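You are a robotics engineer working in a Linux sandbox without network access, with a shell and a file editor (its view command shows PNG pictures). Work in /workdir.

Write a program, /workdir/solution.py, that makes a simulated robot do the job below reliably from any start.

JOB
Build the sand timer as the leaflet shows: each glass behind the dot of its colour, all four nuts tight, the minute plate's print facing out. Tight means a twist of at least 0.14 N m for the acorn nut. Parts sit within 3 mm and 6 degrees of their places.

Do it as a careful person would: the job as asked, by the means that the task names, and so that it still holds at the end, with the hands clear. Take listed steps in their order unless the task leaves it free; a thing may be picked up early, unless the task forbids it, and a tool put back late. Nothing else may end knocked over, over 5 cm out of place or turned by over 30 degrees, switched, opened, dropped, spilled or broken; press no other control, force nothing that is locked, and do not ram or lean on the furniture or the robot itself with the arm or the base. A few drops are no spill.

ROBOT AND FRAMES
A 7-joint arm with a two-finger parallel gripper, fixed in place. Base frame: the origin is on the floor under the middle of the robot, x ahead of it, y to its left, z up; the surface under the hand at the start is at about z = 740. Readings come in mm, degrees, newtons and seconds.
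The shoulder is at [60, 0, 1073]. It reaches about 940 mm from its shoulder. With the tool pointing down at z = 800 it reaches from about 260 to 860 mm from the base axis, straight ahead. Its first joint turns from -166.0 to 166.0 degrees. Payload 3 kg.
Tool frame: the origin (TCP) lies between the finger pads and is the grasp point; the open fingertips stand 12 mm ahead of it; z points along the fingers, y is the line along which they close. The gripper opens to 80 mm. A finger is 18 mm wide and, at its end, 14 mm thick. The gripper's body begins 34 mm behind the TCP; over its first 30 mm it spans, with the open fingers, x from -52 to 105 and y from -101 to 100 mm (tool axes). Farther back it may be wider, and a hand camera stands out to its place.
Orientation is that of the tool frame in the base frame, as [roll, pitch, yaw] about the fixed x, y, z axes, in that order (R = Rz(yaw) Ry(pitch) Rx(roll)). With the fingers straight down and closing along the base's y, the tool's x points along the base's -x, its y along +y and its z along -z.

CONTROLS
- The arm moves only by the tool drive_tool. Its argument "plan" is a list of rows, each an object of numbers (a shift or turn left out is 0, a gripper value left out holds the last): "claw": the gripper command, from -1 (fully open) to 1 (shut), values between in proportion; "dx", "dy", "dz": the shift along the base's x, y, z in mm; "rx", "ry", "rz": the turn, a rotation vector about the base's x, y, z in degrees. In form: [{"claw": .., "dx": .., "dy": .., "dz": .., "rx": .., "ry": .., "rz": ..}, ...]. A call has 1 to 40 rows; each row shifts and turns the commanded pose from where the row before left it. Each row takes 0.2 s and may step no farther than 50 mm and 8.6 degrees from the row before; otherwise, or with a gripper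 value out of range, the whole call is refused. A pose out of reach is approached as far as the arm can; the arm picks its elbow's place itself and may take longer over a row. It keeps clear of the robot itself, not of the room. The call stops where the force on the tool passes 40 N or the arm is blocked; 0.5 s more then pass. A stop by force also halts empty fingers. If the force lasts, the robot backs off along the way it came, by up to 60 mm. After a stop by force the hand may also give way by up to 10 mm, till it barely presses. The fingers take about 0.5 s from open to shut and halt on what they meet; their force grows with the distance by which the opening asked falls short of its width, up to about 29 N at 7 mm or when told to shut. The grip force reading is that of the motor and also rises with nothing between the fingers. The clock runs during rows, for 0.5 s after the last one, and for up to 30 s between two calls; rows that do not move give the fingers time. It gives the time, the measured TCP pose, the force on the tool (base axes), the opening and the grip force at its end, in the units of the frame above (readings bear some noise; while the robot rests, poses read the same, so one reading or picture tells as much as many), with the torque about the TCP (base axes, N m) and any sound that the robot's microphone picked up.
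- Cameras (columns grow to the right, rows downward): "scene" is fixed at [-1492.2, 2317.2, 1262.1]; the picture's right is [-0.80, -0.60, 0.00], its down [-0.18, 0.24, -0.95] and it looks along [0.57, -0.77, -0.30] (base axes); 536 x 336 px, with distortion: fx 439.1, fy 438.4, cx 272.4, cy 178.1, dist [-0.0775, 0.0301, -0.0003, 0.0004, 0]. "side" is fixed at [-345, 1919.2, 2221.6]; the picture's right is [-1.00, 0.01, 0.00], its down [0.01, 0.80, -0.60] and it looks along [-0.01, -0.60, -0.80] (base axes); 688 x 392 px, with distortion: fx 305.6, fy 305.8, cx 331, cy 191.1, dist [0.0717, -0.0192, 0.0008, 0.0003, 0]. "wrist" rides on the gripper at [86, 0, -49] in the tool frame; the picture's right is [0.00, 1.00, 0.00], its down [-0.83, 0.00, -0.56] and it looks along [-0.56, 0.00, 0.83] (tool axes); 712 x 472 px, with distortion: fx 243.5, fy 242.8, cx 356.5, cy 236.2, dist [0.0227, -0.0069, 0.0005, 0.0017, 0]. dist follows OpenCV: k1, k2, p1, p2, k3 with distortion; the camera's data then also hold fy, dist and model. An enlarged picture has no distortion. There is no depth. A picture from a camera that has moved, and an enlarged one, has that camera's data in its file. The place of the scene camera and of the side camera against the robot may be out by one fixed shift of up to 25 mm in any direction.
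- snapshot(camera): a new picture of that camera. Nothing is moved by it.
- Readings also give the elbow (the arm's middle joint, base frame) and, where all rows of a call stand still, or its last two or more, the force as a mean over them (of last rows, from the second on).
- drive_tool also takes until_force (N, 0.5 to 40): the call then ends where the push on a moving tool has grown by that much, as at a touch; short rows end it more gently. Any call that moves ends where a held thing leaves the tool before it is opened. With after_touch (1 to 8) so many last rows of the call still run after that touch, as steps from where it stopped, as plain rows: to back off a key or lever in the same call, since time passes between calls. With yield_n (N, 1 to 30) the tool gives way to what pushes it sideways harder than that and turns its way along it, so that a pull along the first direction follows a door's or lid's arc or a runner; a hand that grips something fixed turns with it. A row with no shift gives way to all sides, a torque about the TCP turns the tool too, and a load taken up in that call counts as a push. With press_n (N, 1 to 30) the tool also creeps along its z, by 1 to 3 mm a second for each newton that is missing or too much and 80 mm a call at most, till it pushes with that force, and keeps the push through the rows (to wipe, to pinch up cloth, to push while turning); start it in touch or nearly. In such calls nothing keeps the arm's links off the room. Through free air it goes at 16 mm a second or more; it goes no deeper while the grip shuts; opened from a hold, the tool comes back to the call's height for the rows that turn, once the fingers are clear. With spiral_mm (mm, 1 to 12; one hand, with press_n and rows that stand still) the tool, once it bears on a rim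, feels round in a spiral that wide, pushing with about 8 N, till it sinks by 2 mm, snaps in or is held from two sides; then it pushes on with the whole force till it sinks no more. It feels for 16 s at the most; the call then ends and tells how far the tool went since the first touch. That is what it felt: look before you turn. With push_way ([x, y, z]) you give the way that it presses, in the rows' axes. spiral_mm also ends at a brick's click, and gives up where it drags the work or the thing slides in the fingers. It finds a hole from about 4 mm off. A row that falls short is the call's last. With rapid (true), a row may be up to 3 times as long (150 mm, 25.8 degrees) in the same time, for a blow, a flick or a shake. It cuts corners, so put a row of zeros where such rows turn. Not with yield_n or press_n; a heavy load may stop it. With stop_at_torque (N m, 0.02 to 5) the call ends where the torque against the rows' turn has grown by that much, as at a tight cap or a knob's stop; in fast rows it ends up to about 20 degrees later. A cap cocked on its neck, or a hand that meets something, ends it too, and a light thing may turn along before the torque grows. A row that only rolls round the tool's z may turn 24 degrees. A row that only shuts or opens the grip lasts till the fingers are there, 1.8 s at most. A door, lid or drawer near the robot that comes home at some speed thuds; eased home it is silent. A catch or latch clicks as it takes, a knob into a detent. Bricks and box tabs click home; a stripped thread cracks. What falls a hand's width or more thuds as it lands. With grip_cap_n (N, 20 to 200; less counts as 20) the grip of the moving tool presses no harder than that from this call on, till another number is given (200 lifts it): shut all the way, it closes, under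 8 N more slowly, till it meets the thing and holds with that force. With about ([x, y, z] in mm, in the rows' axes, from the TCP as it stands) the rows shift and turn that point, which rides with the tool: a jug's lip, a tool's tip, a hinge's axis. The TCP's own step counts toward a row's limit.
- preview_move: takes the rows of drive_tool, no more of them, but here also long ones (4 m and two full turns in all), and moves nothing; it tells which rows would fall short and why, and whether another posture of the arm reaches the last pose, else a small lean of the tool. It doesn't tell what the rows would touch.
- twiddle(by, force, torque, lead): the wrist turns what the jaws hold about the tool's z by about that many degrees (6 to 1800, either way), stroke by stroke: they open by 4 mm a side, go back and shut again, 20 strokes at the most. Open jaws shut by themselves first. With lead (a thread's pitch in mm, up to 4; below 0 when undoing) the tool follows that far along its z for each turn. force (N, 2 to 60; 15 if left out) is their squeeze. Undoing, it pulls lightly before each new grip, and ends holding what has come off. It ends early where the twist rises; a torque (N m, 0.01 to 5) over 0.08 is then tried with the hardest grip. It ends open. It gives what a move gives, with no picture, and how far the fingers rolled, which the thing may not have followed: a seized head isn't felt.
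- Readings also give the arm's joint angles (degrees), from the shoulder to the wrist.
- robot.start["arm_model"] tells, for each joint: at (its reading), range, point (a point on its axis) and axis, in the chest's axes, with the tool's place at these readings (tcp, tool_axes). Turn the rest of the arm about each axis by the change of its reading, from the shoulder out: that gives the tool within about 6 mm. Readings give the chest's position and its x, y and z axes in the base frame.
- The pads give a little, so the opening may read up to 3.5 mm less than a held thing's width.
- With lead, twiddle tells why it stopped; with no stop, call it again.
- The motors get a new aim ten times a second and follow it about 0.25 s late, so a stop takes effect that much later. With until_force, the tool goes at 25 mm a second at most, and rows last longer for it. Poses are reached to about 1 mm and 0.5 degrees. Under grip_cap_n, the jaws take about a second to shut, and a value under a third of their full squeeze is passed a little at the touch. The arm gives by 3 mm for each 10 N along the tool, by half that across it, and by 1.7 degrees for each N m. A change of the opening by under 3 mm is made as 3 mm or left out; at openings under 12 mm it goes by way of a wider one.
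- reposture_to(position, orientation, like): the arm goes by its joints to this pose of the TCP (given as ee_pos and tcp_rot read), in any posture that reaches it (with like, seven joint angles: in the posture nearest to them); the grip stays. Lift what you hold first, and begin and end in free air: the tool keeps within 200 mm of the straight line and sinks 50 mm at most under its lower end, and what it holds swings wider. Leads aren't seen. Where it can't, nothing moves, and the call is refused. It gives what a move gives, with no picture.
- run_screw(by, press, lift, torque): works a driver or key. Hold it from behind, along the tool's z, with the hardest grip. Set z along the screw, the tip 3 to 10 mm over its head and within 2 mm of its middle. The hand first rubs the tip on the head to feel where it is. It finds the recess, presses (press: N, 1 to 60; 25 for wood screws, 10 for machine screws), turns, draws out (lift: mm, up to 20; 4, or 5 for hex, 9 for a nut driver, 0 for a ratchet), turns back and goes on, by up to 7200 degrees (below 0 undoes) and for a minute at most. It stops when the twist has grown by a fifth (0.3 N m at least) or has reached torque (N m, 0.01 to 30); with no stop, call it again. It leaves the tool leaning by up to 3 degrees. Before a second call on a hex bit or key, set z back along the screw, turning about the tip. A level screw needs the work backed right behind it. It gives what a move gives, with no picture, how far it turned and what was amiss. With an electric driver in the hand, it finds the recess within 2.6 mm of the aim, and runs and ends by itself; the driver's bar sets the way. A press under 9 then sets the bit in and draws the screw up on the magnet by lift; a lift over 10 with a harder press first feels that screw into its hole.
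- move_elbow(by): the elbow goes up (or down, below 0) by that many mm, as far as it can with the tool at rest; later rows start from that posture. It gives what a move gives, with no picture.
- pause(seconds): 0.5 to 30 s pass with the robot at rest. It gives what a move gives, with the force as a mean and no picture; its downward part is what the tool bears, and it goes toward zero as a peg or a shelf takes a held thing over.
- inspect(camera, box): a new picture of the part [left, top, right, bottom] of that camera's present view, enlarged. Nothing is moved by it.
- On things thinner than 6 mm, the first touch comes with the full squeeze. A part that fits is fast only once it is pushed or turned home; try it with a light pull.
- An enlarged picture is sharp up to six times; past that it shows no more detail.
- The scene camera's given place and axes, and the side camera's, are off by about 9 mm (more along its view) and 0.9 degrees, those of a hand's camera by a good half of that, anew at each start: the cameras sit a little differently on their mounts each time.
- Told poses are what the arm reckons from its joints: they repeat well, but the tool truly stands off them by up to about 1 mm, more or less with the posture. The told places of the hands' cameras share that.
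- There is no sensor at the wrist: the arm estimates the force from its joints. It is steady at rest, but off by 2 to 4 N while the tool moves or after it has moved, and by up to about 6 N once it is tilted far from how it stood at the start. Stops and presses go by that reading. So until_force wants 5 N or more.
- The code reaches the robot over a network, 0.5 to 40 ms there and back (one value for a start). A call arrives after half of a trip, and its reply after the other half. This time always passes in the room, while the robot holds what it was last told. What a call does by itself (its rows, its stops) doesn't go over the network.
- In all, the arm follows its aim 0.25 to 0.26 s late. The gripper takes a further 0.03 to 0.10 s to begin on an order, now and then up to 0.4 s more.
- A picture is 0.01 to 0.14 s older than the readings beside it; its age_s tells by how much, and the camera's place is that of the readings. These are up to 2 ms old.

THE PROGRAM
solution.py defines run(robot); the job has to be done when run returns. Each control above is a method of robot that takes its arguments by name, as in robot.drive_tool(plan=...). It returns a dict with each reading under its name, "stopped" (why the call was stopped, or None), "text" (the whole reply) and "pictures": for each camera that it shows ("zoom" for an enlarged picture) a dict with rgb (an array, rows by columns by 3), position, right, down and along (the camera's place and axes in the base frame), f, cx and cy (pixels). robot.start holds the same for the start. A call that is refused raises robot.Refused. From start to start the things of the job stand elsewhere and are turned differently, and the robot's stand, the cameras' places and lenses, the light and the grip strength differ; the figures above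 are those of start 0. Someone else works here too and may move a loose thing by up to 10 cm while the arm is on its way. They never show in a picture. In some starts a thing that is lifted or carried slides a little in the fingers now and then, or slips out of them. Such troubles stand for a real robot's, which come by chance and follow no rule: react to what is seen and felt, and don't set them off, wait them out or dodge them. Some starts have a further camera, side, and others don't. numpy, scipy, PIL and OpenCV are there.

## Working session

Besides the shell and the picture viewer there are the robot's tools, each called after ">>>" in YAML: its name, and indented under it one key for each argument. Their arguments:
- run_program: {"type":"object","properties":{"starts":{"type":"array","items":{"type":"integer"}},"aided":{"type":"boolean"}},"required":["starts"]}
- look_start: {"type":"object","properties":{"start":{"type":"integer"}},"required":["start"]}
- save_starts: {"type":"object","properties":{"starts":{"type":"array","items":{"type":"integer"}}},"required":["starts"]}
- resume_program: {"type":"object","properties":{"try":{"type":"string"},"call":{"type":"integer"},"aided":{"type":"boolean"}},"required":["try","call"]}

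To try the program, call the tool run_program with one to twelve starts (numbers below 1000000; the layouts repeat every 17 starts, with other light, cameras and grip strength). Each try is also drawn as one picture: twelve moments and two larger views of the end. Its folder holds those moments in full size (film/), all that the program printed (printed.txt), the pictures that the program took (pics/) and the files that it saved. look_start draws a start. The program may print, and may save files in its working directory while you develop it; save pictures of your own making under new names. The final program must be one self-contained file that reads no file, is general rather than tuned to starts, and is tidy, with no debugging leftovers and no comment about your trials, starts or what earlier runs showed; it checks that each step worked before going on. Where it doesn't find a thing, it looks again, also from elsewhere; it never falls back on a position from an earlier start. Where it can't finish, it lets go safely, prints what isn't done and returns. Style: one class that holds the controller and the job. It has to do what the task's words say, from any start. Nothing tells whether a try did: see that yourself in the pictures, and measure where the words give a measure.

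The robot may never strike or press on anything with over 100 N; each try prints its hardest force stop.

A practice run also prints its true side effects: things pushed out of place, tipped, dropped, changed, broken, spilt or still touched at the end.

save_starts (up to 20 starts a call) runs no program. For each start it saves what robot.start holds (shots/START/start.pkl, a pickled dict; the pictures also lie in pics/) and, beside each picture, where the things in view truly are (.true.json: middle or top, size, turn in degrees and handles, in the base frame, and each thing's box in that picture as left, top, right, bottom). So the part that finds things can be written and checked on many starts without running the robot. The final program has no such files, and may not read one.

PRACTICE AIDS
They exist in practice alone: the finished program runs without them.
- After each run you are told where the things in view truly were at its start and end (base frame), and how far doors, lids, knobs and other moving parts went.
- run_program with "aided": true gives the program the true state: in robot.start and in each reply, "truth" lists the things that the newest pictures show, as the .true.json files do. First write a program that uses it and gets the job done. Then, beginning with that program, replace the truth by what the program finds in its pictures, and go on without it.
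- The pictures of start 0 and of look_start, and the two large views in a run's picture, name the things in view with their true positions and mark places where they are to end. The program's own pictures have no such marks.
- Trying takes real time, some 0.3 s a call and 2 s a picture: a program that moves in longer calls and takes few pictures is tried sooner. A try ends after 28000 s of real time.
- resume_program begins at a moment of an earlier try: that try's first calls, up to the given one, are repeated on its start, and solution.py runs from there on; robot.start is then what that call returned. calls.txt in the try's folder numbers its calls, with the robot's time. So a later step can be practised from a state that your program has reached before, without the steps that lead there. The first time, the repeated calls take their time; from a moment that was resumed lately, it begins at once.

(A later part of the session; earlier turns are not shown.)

```bash
cd /workdir; ls; wc -l src/*; cat mk.sh; cat devwrap.py
```

```text
__pycache__
ck.py
dev.py
devwrap.py
ed.py
exp10.py
exp11.py
exp12.py
exp13.py
exp14.py
exp8.py
exp9.py
exp_common.py
lib0.py
m2.py
m3.py
m4.py
m5.py
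m6.py
m7.py
m8.py
meas.py
mk.sh
mont.py
pics
runs
shots
solution.py
src
src_v1
src_v2
start0
summ.py
sv.py
sv2.py
t1.py
t10.py
t11.py
t12.py
t13.py
t14.py
t15.py
t16.py
t17.py
t18.py
t19.py
t2.py
t20.py
t21.py
t22.py
t23.py
t24.py
t25.py
t3.py
t4.py
t5.py
t6.py
t7.py
t8.py
t9.py
v
   13 src/a_head.py
   68 src/b_geom.py
  162 src/c_shapes.py
  169 src/d_vision.py
   30 src/e_hand.py
  428 src/f_scene.py
   68 src/g_arm.py
  214 src/h_plan.py
  657 src/i_job.py
 1809 total
#!/bin/bash
# usage: mk.sh "dict(...)" [experiment file]   |  mk.sh final
cd /workdir
if [ "$1" = final ]; then cat src/*.py > solution.py; else { cat src/*.py; echo; echo "OPT = ${1:-dict()}"; cat devwrap.py; [ -n "$2" ] && cat $2; } > solution.py; fi
python -m py_compile solution.py && wc -l solution.py


# ================= development wrapper =================
import pickle, time, traceback, os, sys
np.set_printoptions(legacy='1.25', suppress=True, precision=1, linewidth=200)
LOG = open('log.txt', 'w')
class Proxy:
    def __init__(s, robot, n):
        s._r = robot; s.n = n; s.start = robot.start; s.Refused = robot.Refused; s.t = robot.start['time']; s.truth = robot.start.get('truth')
    def __getattr__(s, name):
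        f = getattr(s._r, name)
        def g(**kw):
            try: r = f(**kw)
            except s.Refused as e:
                log('REFUSED', name, str(e)[:200]); raise
            s.n += 1; s.t = r.get('time', s.t); s.truth = r.get('truth', s.truth)
            if name != 'inspect' and (r.get('stopped') or name == 'twiddle' or 'sound' in r['text']):
                log('  ', name, 'pos', r['ee_pos'], 'F', r['ft_force'], 'gap', r['finger_gap'], (r['stopped'] or '')[:70], [x[:90] for x in r['text'].split('\n') if 'sound' in x or 'roll' in x])
            return r
        return g
PX = None
def log(*a):
    print('%4d %6.1f' % (PX.n, PX.t), *a, file=LOG, flush=True)
def draw(view, items, name):
    s = 500 / view.rgb.shape[1]
    im = cv2.resize(view.rgb[..., ::-1].copy(), None, fx=s, fy=s, interpolation=cv2.INTER_AREA)
    for edges, pose, col in items:
        for p in outline(view, edges, pose)[1]:
            cv2.circle(im, tuple(np.round(((p + .5) * s - .5) * 16).astype(int)), 8, col, -1, cv2.LINE_AA, 4)
    cv2.imwrite('o%04d_%s.jpg' % (PX.n, name), im, [cv2.IMWRITE_JPEG_QUALITY, 88])
def tiltof(T): return np.degrees(np.arcsin(np.clip([T[2, 0], T[2, 1]], -1, 1)))
def near_truth(kind, P):
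    key = {'base': 'base', 'top': 'top'}.get(kind, kind)
    c = [t for t in (PX.truth or []) if key in t['name'] and 'centre' in t]
    if not c: return ''
    t = min(c, key=lambda t: np.linalg.norm(np.array(t['centre']) - P))
    return 'TRUE-est %s yaw %s tilt %s' % (np.array(t['centre']) - P, t.get('yaw'), t.get('tilt'))
class Dev(TimerBuilder):
    def look(s, *a, **k):
        s._v = v = super().look(*a, **k)
        if OPT.get('save'): pickle.dump(dict(view=v, tool=s.tool, gap=s.gap, base=s.base, held=s.held, steps=s.steps), open('v%04d.pkl' % PX.n, 'wb'))
        return v
    def fit_base(s, views, guess, reach):
        pose, score = super().fit_base(views, guess, reach)
        log('  base', 'score %.2f' % score, 'd', difference(guess, pose)[[0, 1, 2, 5]], near_truth('base', apply(pose, [0, -12, 68.5])))
        if views: draw(views[0], [(timer_edges([x for x in s.steps if x.placed]), pose, (0, 255, 255))], 'base')
        return pose, score
    def sight_rod(s, step):
        b0 = s.base; super().sight_rod(step); rod = s.base @ shift(*step.pose[:2, 3])
        log('  rod %.2f' % match([s._v], tip_edges, rod, .2), 'd', (s.base - b0)[:3, 3], near_truth('base', apply(s.base, [0, -12, 68.5])))
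        draw(s._v, [(tip_edges, rod, (255, 0, 0))], 'rod')
    def sight(s, part, reach):
        p0 = part.pose
        try: return super().sight(part, reach)
        finally:
            log('  sight', part.kind, 'match %.2f' % match([s._v], EDGES[part.kind], part.pose, 0.5), 'd', difference(p0, part.pose), near_truth(part.kind, middle_of(part)))
            draw(s._v, [(EDGES[part.kind], part.pose, (0, 255, 255))], 'sight_' + part.kind)
    def sight_held(s):
        h0 = s.held.hold; super().sight_held(); e = EDGES[s.held.kind]
        free = refine([s._v], e, s.tool @ s.held.hold, np.c_[s.tool[:3, :3].T, np.zeros((3, 3))])
        log('  held', s.held.kind, 'match %.2f -> %.2f' % (match([s._v], e, s.tool @ h0, 0.5), match([s._v], e, s.tool @ s.held.hold, 0.5)), 'd', difference(h0, s.held.hold),
            'free %.2f' % match([s._v], e, free, 0.5), difference(s.held.hold, inverse(s.tool) @ free)[:3], near_truth(s.held.kind, apply(s.tool @ s.held.hold, [0, 0, HEIGHTS[s.held.kind] / 2])))
        draw(s._v, [(e, s.tool @ s.held.hold, (0, 255, 255))], 'held_' + s.held.kind)
    def sight_fitted(s, step):
        r = super().sight_fitted(step); e = EDGES[step.kind]; place = s.base @ step.pose
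        pose = place if r is None else shift(*r) @ place
        log('  check %.2f' % match([s._v], e, pose, 0.5), r); draw(s._v, [(e, pose, (0, 255, 255))], 'fitted_' + step.kind); return r
    def sight_plate(s):
        r = super().sight_plate(); log('  check plate %.2f' % r[0], r[1:], near_truth('plate', apply(s.base, [0, SLOT_Y, 30])))
        draw(s._v, [(plate_edges, s.base @ (plate_in_slot(*r[1:]) if r[1] else shift(0, SLOT_Y, 14)), (0, 255, 255))], 'slot'); return r
    def push_plate(s, step):
        log('PUSH'); super().push_plate(step)
    def move(s, *a, **k):
        super().move(*a, **k)
        if k.get('step', 45) <= 4: log('  pre-err', difference(s.tool, s.aim), 'F', s.reading['ft_force'])
    def grip(s, gap):
        super().grip(gap); log('  grip', gap, '->', s.gap, s.reading['grasp_force'])
    def feel(s, goal, *a, **k):
        r = super().feel(goal, *a, **k); log('  feel', r, 'short by', difference(s.tool, goal)[:3], difference(s.tool, goal)[3:], 'F', s.reading['ft_force']); return r
    def take(s, way):
        log('TAKE', way.part.kind, way.part.colour, middle_of(way.part), 'upright' if is_upright(way.part) else 'LYING', 'tilt', tiltof(way.pose), 'merit %.0f' % way.merit)
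        super().take(way)
    def install(s, way):
        log('INSTALL', s.held.kind, 'at', (inverse(s.base) @ way.pose @ s.held.hold)[:3, 3], 'tilt', tiltof(way.pose), 'merit %.0f' % way.merit); super().install(way)
    def set_down(s):
        log('SET DOWN', s.held.kind); super().set_down(); log('  at', middle_of(s.loose[-1]), is_upright(s.loose[-1]))
    def shift_timer(s, goal):
        log('SHIFT TIMER', (goal - s.base)[:2, 3]); super().shift_timer(goal)
    def screw(s, *a):
        if OPT.get('noscrew'): s.grip(32); return s.move(shift(z=30) @ s.aim)
        return super().screw(*a)
    def take_stock(s, views):
        r = super().take_stock(views)
        log('STOCK', r, 'base', s.base[:3, 3], '%.1f' % heading(s.base[:3, 0]), 'corr', difference(np.eye(4), s.correction), 'leaflet', s.leaflet is not None)
        for p in s.loose: log('     ', p.kind, p.colour, middle_of(p), '%.2f' % p.score, '' if is_upright(p) else 'LYING')
        return r
    def advance(s):
        pickle.dump({k: v for k, v in vars(s).items() if k not in ('robot', '_v', 'reading') and not callable(v)}, open('ck%04d.pkl' % PX.n, 'wb'))
        if OPT.get('until') and s.due()[0].kind == OPT['until']: raise SystemExit
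        t = time.process_time()
        try: super().advance()
        except (RuntimeError, s.robot.Refused) as e:
            log('TROUBLE', e); s._tr = getattr(s, '_tr', 0) + 1
            if s._tr >= OPT.get('troubles', 99): print('Trouble:', e); raise SystemExit
            raise
        finally: log('-- cpu %.1f' % (time.process_time() - t))
def run(robot):
    global PX
    ck = OPT.get('resume')
    PX = Proxy(robot, int(ck[-8:-4]) if ck else 0)
    if ck:
        b = Dev.__new__(Dev); vars(b).update(pickle.load(open(ck, 'rb'))); b.robot = PX; b._tr = 0
        b.reading = robot.start
        if 'ee_pos' in robot.start: b.read(robot.start)
    else: b = Dev(PX)
    t0 = time.time()
    try:
        if 'experiment' in globals(): experiment(b)
        else: b.run()
    except SystemExit: pass
    except Exception: print(traceback.format_exc()[-900:]); log(traceback.format_exc())
    print('done %d/%d sim %.0f real %.0f cpu %.0f' % (sum(x.done for x in b.steps), len(b.steps), PX.t, time.time() - t0, time.process_time()))
```

```bash
cd /workdir; cat src/a_head* src/b_geom* src/c_shapes*
```

```text
"""Builds the sand timer in the leaflet's order, guided by the wrist camera and by touch.

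Lengths are in mm, angles in degrees, and poses are 4 x 4 matrices in the robot's base frame.
"""
from itertools import permutations, product
from types import SimpleNamespace

import cv2
import numpy as np
from scipy.optimize import least_squares
from scipy.spatial import ConvexHull, KDTree
from scipy.spatial.transform import Rotation


# ---------------------------------------------------------------- geometry

def shift(x=0.0, y=0.0, z=0.0):
    pose = np.eye(4)
    pose[:3, 3] = x, y, z
    return pose


def turn(x=0.0, y=0.0, z=0.0):
    """The pose that turns by a rotation vector."""
    pose = np.eye(4)
    pose[:3, :3] = Rotation.from_rotvec([x, y, z], degrees=True).as_matrix()
    return pose


def inverse(pose):
    result = np.eye(4)
    result[:3, :3] = pose[:3, :3].T
    result[:3, 3] = -pose[:3, :3].T @ pose[:3, 3]
    return result


def apply(pose, points):
    return np.asarray(points, float) @ pose[:3, :3].T + pose[:3, 3]


def nudge(pose, step):
    """Shifts a pose by step[:3] and turns it about its own origin by step[3:], in base axes."""
    result = turn(*step[3:]) @ pose
    result[:3, 3] = pose[:3, 3] + step[:3]
    return result


def difference(start, goal):
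    """The step with which nudge leads from start to goal."""
    rotation = Rotation.from_matrix(goal[:3, :3] @ start[:3, :3].T).as_rotvec(degrees=True)
    return np.r_[goal[:3, 3] - start[:3, 3], rotation]


def heading(vector):
    return np.degrees(np.arctan2(vector[1], vector[0]))


def unit(vector):
    return vector / np.maximum(np.linalg.norm(vector, axis=-1, keepdims=True), 1e-9)


def angle_between(a, b):
    return np.degrees(np.arccos(np.clip(unit(np.asarray(a, float)) @ unit(np.asarray(b, float)), -1, 1)))


def corners(xs, ys, zs):
    return np.array(list(product(xs, ys, zs)), float)


def circle_edge(x, y, z, radius, spacing=1.5):
    """Points along a level circle, each with its tangent, as rows of six numbers."""
    a = np.linspace(0, 2 * np.pi, max(12, int(2 * np.pi * radius / spacing)), endpoint=False)
    return np.c_[x + radius * np.cos(a), y + radius * np.sin(a), z + 0 * a, -np.sin(a), np.cos(a), 0 * a]


def line_edge(a, b, spacing=3.0):
    a, b = np.asarray(a, float), np.asarray(b, float)
    count = max(1, int(np.linalg.norm(b - a) / spacing))
    points = a + np.outer((np.arange(count) + 0.5) / count, b - a)
    return np.c_[points, np.tile(unit(b - a), (count, 1))]


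# ---------------------------------------------------------------- the kit

def mirrored(half, length):
    return half + [(r, length - z) for r, z in reversed(half)]


def lathe(profile, rims, rings=(), solid=None):
    """The edges of a turned part, as a function of the eye's place.

    The profile lists (radius, height) from the bottom's middle round to the top's middle. Rims are the indices
    of its sharp corners, rings are further circles, and solid is the part of it that can't be seen through.
    """
    profile = np.array(profile, float)
    raster = np.zeros((1100, 220), np.uint8)
    cv2.fillPoly(raster, [np.round(np.array(solid or profile) * 10 + [0, 20]).astype(np.int32)], 1)
    raster = cv2.erode(raster, np.ones((5, 5), np.uint8))
    slope = unit(np.diff(profile, axis=0))
    normals = np.c_[slope[:, 1], -slope[:, 0]]
    steps = np.r_[np.arange(0.4, 4, 0.4), np.arange(4, 36, 1.0), np.arange(36, 100, 2.5)]

    def edges(eye):
        rows = [circle_edge(0, 0, z, r) for r, z in rings]
        for i, (r, z) in enumerate(profile[1:-1], 1):
            if r > 0:
                rim = circle_edge(0, 0, z, r, 1.2)
                sight = eye - rim[:, :3]
                facing = np.c_[(sight[:, :2] * rim[:, :2]).sum(1) / r, sight[:, 2]] @ normals[i - 1:i + 1].T > 0
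                rows.append(rim[facing.any(1) if i in rims else facing[:, 0] != facing[:, 1]])
        for (r0, z0), (r1, z1), (nr, nz) in zip(profile, profile[1:], normals):
            cosine = (nr * r0 - nz * (eye[2] - z0)) / (nr * np.hypot(*eye[:2]) + 1e-9)
            if nr > 0.1 and abs(cosine) < 1:
                for a in np.radians(heading(eye)) + np.arccos(cosine) * np.array([-1, 1]):
                    c, s = np.cos(a), np.sin(a)
                    rows.append(line_edge([r0 * c, r0 * s, z0], [r1 * c, r1 * s, z1], 1.2))
        rows = np.vstack(rows)
        ray = rows[:, None, :3] + steps[:, None] * unit(eye - rows[:, :3])[:, None]
        column = np.minimum(np.hypot(ray[..., 0], ray[..., 1]) * 10, 219).astype(int)
        return rows[~raster[np.clip(ray[..., 2] * 10 + 20, 0, 1099).astype(int), column].any(1)]

    return edges


def slab_edges(outline, low, high, eye):
    """The edges that an eye sees of a slab whose outline runs counter-clockwise."""
    rows = []
    near, far = (high, low) if eye[2] > (low + high) / 2 else (low, high)
    for a, b in zip(outline, np.roll(outline, -1, 0)):
        rows.append(line_edge([*a, near], [*b, near]))
        if (b - a)[1] * (eye[0] - a[0]) > (b - a)[0] * (eye[1] - a[1]):
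            rows.append(line_edge([*a, far], [*b, far]))
    return np.vstack(rows)


def four_quarters(quarter):
    half = quarter + [(-x, y) for x, y in reversed(quarter)]
    return np.array(half + [(-x, -y) for x, y in half], float)


# The base's frame lies on the table under the middle pocket; x runs along it and -y is its front.
DECK = 22.0
POCKETS = (-46.0, 0.0, 46.0)
RODS = tuple(product((-80.0, 80.0), (-28.0, 28.0)))
TOP_SEAT, ROD_TIP = 118.7, 137.0
DOT_Y, SLOT_Y, SLOT_END, SLOT_DEPTH = -30.0, -57.0, 65.7, 8.0
BASE_OUTLINE = four_quarters([(105, 46), (103.4, 52), (99, 56.4), (93, 58)]) - [0, 12]
TOP_OUTLINE = four_quarters([(94, 37), (92.5, 40.5), (89, 42), (67.5, 42), (64.5, 40.6), (53, 26.5), (50, 25)])
LEAFLET_WIDTH, LEAFLET_LENGTH, LEAFLET_LEAN = 422.0, 300.0, 30.0


def leaflet_edges(eye):
    left, top_left, right, top_right = apply(shift(z=4.5) @ turn(x=-LEAFLET_LEAN), corners(
        (-LEAFLET_WIDTH / 2, LEAFLET_WIDTH / 2), (0,), (0, LEAFLET_LENGTH)))
    return np.vstack([line_edge(left, right, 6), line_edge(left, top_left, 6), line_edge(right, top_right, 6)])


def base_edges(eye):
    """What shows of the base at every stage of the build: its rim, the dots and the slot."""
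    rows = [line_edge([*a, DECK], [*b, DECK]) for a, b in zip(BASE_OUTLINE, np.roll(BASE_OUTLINE, -1, 0))]
    rows += [circle_edge(x, DOT_Y, DECK, 7.5) for x in POCKETS]
    for side in (-1, 1):
        rows.append(line_edge([-64, SLOT_Y + 2 * side, DECK], [64, SLOT_Y + 2 * side, DECK]))
        rows.append(line_edge([side * SLOT_END, SLOT_Y - 1, DECK], [side * SLOT_END, SLOT_Y + 1, DECK], 0.6))
    return np.vstack(rows)


def bare_base_edges(eye):
    rows = [base_edges(eye)] + [circle_edge(x, 0, DECK, 15.6, 2) for x in POCKETS]
    for x, y in RODS:
        across = 2.9 * unit(np.cross(eye - [x, y, 0], [0, 0, 1]))
        rows += [line_edge([x, y, DECK + 3] + side * across, [x, y, ROD_TIP - 12] + side * across, 5) for side in (-1, 1)]
    return np.vstack(rows)


def top_edges(eye):
    face = 12.0 if eye[2] > 6 else 0.0
    holes = [circle_edge(x, 0, face, 9.0) for x in POCKETS] + [circle_edge(x, y, face, 3.8, 1.0) for x, y in RODS]
    return np.vstack([slab_edges(TOP_OUTLINE, 0, 12, eye)] + holes)


def tip_edges(eye):
    """The end of a rod, in a frame on the table under it: the thread's flanks and the narrower flat on top."""
    across = 2.95 * unit(np.cross(eye, [0, 0, 1]))
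    flanks = [line_edge([0, 0, ROD_TIP - 5] + side * across, [0, 0, ROD_TIP - 2] + side * across, 0.4) for side in (-1, 1)]
    flat = circle_edge(0, 0, ROD_TIP, 2, 0.2)
    return np.vstack([flat[flat[:, :2] @ eye[:2] < 0]] + flanks)


def unblocked(rows, eye, steps):
    """The edge points that the boxes round some steps' parts don't hide from an eye."""
    shapes = [apply(step.pose, np.vstack(SOLIDS[step.kind])) for step in steps]
    boxes = np.reshape([(shape.min(0), shape.max(0)) for shape in shapes], (-1, 2, 1, 3))
    shares = (boxes - rows[:, :3]) / (eye - rows[:, :3] + 1e-9)
    enter, leave = shares.min(1).max(-1), shares.max(1).min(-1)
    return rows[~((enter < leave) & (leave > 0)).any(0)]


def timer_edges(steps):
    """The edges that show of the base with the parts of some steps on it, as a function of the eye's place."""
    def edges(eye):
        rows = [unblocked(base_edges(eye), eye, steps)]
        if any(step.kind == "top" for step in steps):
            top = top_edges(eye - [0, 0, TOP_SEAT]) + [0, 0, TOP_SEAT, 0, 0, 0]
            rows.append(unblocked(top, eye, [step for step in steps if step.kind == "nut"]))
        return np.vstack(rows)

    return edges


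def plate_edges(eye):
    """The plate's frame lies on the middle of its lower edge, with the print toward -y."""
    face = np.copysign(1.5, eye[1])
    rows = [line_edge([-65, y, 32], [65, y, 32]) for y in (-1.5, 1.5)]
    for x in (-65, 65):
        rows += [line_edge([x, face, 9], [x, face, 32], 1), line_edge([x, -1.5, 32], [x, 1.5, 32], 1)]
    return np.vstack(rows)


GLASS_HALF = [(0, 0), (9, 0), (10, 1), (10, 15), (15, 20), (17.1, 25), (17.1, 30), (14.3, 37.5), (8.3, 43.5), (6.8, 47.4)]
PROFILES = {
    "seat": [(0, 0), (13.5, 0), (15.08, 1.5), (15.08, 20), (12.1, 20), (10.6, 18.5), (10.6, 5), (0, 5)],
    "glass": mirrored(GLASS_HALF, 95),
    "cap": [(0, 12), (10.6, 12), (10.6, 1.5), (12.1, 0), (13.58, 0), (13.58, 14.2), (12.8, 15), (8.05, 15), (8.05, 24.5), (5.5, 27), (0, 27)],
    "spindle": mirrored([(0, 20), (3.6, 20), (3.6, 1.5), (5, 0), (9.08, 0), (9.08, 12), (6.6, 15), (8.6, 19), (6.6, 23), (9.08, 38)], 96),
    "nut": [(0, 10), (3, 10), (3, 0.6), (3.6, 0), (10.3, 0), (11.1, 0.8), (11.1, 14), (5, 16.5), (6.4, 21), (5, 25.8), (0, 28.4)],
}
EDGES = {
    "seat": lathe(PROFILES["seat"], rims=(3, 4, 5)),
    "glass": lathe(PROFILES["glass"], rims=(5, 6, 8, 11), rings=((17.1, 65), (17.1, 70)),
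                   solid=GLASS_HALF[:7] + [(0.5, 36), (0.5, 43.5), (8.3, 43.5), (6.8, 47.5), (8.3, 51.5), (0, 51.5)]),
    "cap": lathe(PROFILES["cap"], rims=(2, 4, 5, 8, 9)),
    "spindle": lathe(PROFILES["spindle"], rims=(2, 4, 15, 17)),
    "nut": lathe(PROFILES["nut"], rims=(2, 4, 6)),
    "top": top_edges,
    "plate": plate_edges,
}
HEIGHTS = {kind: max(z for _, z in profile) for kind, profile in PROFILES.items()} | {"top": 12, "plate": 32}
RADII = {kind: max(r for r, _ in profile) for kind, profile in PROFILES.items()}
SOLIDS = {kind: [np.vstack([circle_edge(0, 0, z, max(r, 0.1), 4)[:, :3] for r, z in pair]) for pair in zip(profile, profile[1:])]
          for kind, profile in PROFILES.items()}
SOLIDS["top"] = [corners((-94, -56), (-42, 42), (0, 12)), corners((-56, 56), (-25, 25), (0, 12)), corners((56, 94), (-42, 42), (0, 12))]
SOLIDS["plate"] = [corners((-65, 65), (-1.5, 1.5), (0, 32))]
```

```bash
cd /workdir; cat src/d_vision* src/e_hand* 
```

```text
# ---------------------------------------------------------------- pictures

LEVEL = np.eye(6)[[0, 1, 5]]


def stitch(pictures):
    """Joins enlarged pictures from one camera pose into one, of even exposure: its pixels, focal length and centre."""
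    focal = max(picture["f"] for picture in pictures)
    spans = [(np.array([(0, 0), p["rgb"].shape[1::-1]]) - [p["cx"], p["cy"]]) * focal / p["f"] for p in pictures]
    low, high = np.min(spans, axis=(0, 1)), np.max(spans, axis=(0, 1))
    size = tuple(np.round(high - low).astype(int))
    whole = np.full(size[::-1] + (3,), np.nan, np.float32)
    for picture, span in zip(pictures, spans):
        warp = np.c_[np.eye(2) * focal / picture["f"], span[0] - low]
        piece = cv2.warpAffine(picture["rgb"].astype(np.float32), warp, size, borderValue=[np.nan] * 3)
        ratios = (whole / (piece + 0.01))[np.isfinite(whole + piece)]
        whole = np.where(np.isnan(whole), piece * (np.median(ratios) if len(ratios) else 1), whole)
    return whole * 255 / max(255, np.nanmax(whole)), focal, -low


def project(view, points):
    """Pixels and depths of points in a view."""
    local = (np.asarray(points, float) - view.pose[:3, 3]) @ view.pose[:3, :3]
    depth = local[..., 2]
    return local[..., :2] / np.maximum(depth, 1.0)[..., None] * view.focal + view.centre, depth


def cast(view, pixels, height):
    """Where the rays through pixels meet the level plane at a height."""
    flat = (np.asarray(pixels, float) - view.centre) / view.focal
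    rays = np.concatenate([flat, np.ones_like(flat[..., :1])], -1) @ view.pose[:3, :3].T
    return view.pose[:3, 3] + rays * ((height - view.pose[2, 3]) / np.minimum(rays[..., 2:], -1e-3))


def in_frame(view, pixels, border=3):
    rows, columns = view.rgb.shape[:2]
    return ((pixels > border) & (pixels < [columns - 1 - border, rows - 1 - border])).all(-1)


def crop(views, point, radius, most=3):
    """The parts of the views that show a place best, at most so many."""
    found = []
    for view in views:
        pixel, depth = project(view, point)
        if depth > 30 and in_frame(view, pixel) and not view.hidden[int(pixel[1]), int(pixel[0])]:
            box = project(view, point + corners(*[(-radius, radius)] * 3))[0]
            (left, top), (right, bottom) = np.maximum(box.min(0), 0).astype(int), box.max(0).astype(int)
            part = SimpleNamespace(rgb=view.rgb[top:bottom, left:right], hidden=view.hidden[top:bottom, left:right],
                                   centre=view.centre - [left, top], focal=view.focal, pose=view.pose, table=view.table)
            shown = (~part.hidden).sum() / np.prod(np.ptp(box, axis=0))
            found.append((shown * view.focal / np.linalg.norm(point - view.pose[:3, 3]), part))
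    return [part for _, part in sorted(found, key=lambda entry: -entry[0])[:most]]


def sample(image, pixels):
    pixels = pixels.astype(np.float32)
    return cv2.remap(image, pixels[..., 0], pixels[..., 1], cv2.INTER_LINEAR, borderMode=cv2.BORDER_REPLICATE)


def find_edges(view):
    """Adds to a view its colour gradients and, for eight directions, the distance to the nearest edge."""
    if hasattr(view, "tensor"):
        return
    smooth = cv2.GaussianBlur(view.rgb.astype(np.float32), (0, 0), 1.1)
    gx, gy = (cv2.Sobel(smooth, cv2.CV_32F, *order, scale=1 / 8) for order in ((1, 0), (0, 1)))
    view.tensor = np.dstack([(gx * gx).sum(2), (gx * gy).sum(2), (gy * gy).sum(2)])
    xx, xy, yy = view.tensor.transpose(2, 0, 1)
    strength = np.sqrt((xx + yy + np.hypot(xx - yy, 2 * xy)) / 2)
    direction = np.arctan2(2 * xy, xx - yy) / 2
    view.floor = max(1.6, 2.8 * float(np.percentile(strength, 35)))
    dx, dy = ((strength * 50 * f(direction)).astype(np.int16) for f in (np.cos, np.sin))
    edges = cv2.Canny(dx, dy, 50 * view.floor, 90 * view.floor, L2gradient=True) > 0
    view.distance = []
    for index in range(8):
        along = np.abs((direction - index * np.pi / 8 + np.pi / 2) % np.pi - np.pi / 2) < 0.36
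        view.distance.append(cv2.distanceTransform((~(edges & along)).astype(np.uint8), cv2.DIST_L2, 3))
    view.distance = np.minimum(view.distance, 255).astype(np.uint8)


def outline(view, edges, pose):
    """A model's edge points that a view can show: their places, pixels and normals in the picture."""
    rows = edges(apply(inverse(pose), view.pose[:3, 3]))
    points = apply(pose, rows[:, :3])
    pixels, depth = project(view, points)
    along = unit(project(view, points + 0.1 * rows[:, 3:] @ pose[:3, :3].T)[0] - pixels)
    keep = (depth > 20) & in_frame(view, pixels)
    keep[keep] = ~view.hidden[tuple(pixels[keep].astype(int).T[::-1])]
    return points[keep], pixels[keep], along[keep, ::-1] * [1, -1]


def edge_distance(view, pixels, normals):
    find_edges(view)
    index = np.round(np.arctan2(normals[..., 1], normals[..., 0]) / (np.pi / 8)).astype(int) % 8
    column = np.clip(np.round(pixels[..., 0]).astype(int), 0, view.rgb.shape[1] - 1)
    row = np.clip(np.round(pixels[..., 1]).astype(int), 0, view.rgb.shape[0] - 1)
    return view.distance[index, row, column].astype(np.float32)


def match_shifts(views, edges, pose, shifts, slack):
    """For each shift of a pose, the share of the model's edges within slack mm of an edge in the pictures."""
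    total, count = np.zeros(len(shifts)), 0
    for view in views:
        points, _, normals = outline(view, edges, pose)
        if len(points):
            every = 1 + len(points) // 250
            pixels, depth = project(view, points[::every] + shifts[:, None])
            allowed = np.maximum(1.5, slack * view.focal / np.median(depth))
            total += np.exp(-(edge_distance(view, pixels, normals[::every]) / allowed) ** 2).sum(1) * every
            count += pixels.shape[1] * every
    return total / max(count, 30)


def match(views, edges, pose, slack=0.35):
    return match_shifts(views, edges, pose, np.zeros((1, 3)), slack)[0]


def grid_shifts(reach, step, axes=np.eye(3)[:2]):
    ticks = np.arange(-round(reach / step), round(reach / step) + 1) * step
    return np.array(list(product(ticks, repeat=len(axes)))) @ axes


def snap(view, edges, pose, reach):
    """Pairs model edge points with the picture's edges up to reach mm away: points, pixels, normals."""
    find_edges(view)
    points, pixels, normals = outline(view, edges, pose)
    if len(points) < 3:
        return points[:0], pixels[:0], normals[:0]
    span = max(2.0, reach * view.focal / np.median(project(view, points)[1]))
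    offsets = np.arange(-np.ceil(span) - 1, np.ceil(span) + 1.5, 0.5)
    probes = pixels[:, None] + offsets[:, None] * normals[:, None]
    xx, xy, yy = sample(view.tensor, probes).transpose(2, 0, 1)
    nx, ny = normals[:, :1], normals[:, 1:]
    across = np.sqrt(np.maximum(nx * nx * xx + 2 * nx * ny * xy + ny * ny * yy, 0))
    before, here, after = across[:, :-4], across[:, 2:-2], across[:, 4:]
    peak = (here >= before) & (here > after) & (here > view.floor) & (here ** 2 > 0.75 * (xx + yy)[:, 2:-2])
    merit = peak * np.sqrt(here) * np.exp(-(offsets[2:-2] / span) ** 2)
    at = np.arange(len(points)), merit.argmax(1)
    bend = np.minimum(before[at] - 2 * here[at] + after[at], -1e-6)
    offset = offsets[2:-2][at[1]] + np.clip((before[at] - after[at]) / (2 * bend), -0.6, 0.6)
    found = merit[at] > 0
    return points[found], (pixels + offset[:, None] * normals)[found], normals[found]


def refine(views, edges, pose, freedom, reaches=(1.5, 1.0, 0.6, 0.4, 0.4)):
    """Fits a pose to the pictures' edges.

    The rows of freedom are the steps (as for nudge) that the pose may take, each as long as it is likely.
    """
    freedom = np.asarray(freedom, float)
    total = np.zeros(len(freedom))
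    for reach in reaches:
        slopes, errors = [np.zeros((0, len(freedom)))], [np.zeros(0)]
        for view in views:
            points, targets, normals = snap(view, edges, pose, reach)
            pixels, depth = project(view, points)
            moves = freedom[:, None, :3] + np.cross(np.radians(freedom[:, None, 3:]), points - pose[:3, 3])
            scale = depth / view.focal
            slopes.append((((project(view, points + 1e-3 * moves)[0] - pixels) * 1e3 * normals).sum(-1) * scale).T)
            errors.append(((targets - pixels) * normals).sum(-1) * scale)
        slopes, errors = np.concatenate(slopes), np.concatenate(errors)
        step = np.zeros(len(freedom))
        for width in (reach, reach / 2, reach / 3):
            weights = 4 / (1 + ((errors - slopes @ step) / width) ** 2) ** 2
            step = np.linalg.solve(slopes.T * weights @ slopes + np.eye(len(freedom)), slopes.T * weights @ errors - total)
        total += step
        pose = nudge(pose, step @ freedom)
    return pose



# ---------------------------------------------------------------- the hand

BODY = [corners((-20, 20), (-103, 103), (-35, -85)),
        corners((-32, 32), (-103, 103), (-83, -115)),
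        corners((-52, 0), (-18.5, 18.5), (-45, -115)),
        np.array([(x, y, z) for x, z in ((30, -86), (96, -46), (113, -68), (113, -115), (30, -115)) for y in (-13, 13)]),
        corners((-70, 110), (-45, 45), (-112, -215))]
FINGER = [corners((-9.2, 9.2), (0, 14.2), (12.2, -5.5)),
          np.r_[corners((-10, 10), (6, 16), (-5,)), corners((-11, 11), (6, 27), (-28, -40))],
          corners((-11, 11), (0, 27), (-28, -40))]


def fingers(gap):
    return [(solid + [0, gap / 2, 0]) * [1, side, 1] for solid in FINGER for side in (-1, 1)]


def hide(view, solids):
    """Marks as hidden what lies behind some convex solids."""
    mask = view.hidden.astype(np.uint8)
    for solid in solids:
        pixels = np.clip(project(view, solid)[0], -9000, 9000)
        cv2.fillConvexPoly(mask, cv2.convexHull(pixels.astype(np.int32)), 1)
    view.hidden = mask > 0


def hide_hand(view, tool, gap, margin):
    solids = fingers(gap) + [corners((-21, 21), (-103, 103), (-36, -42))]
    hide(view, [apply(tool, solid + margin * np.sign(solid - solid.mean(0))) for solid in solids])
```

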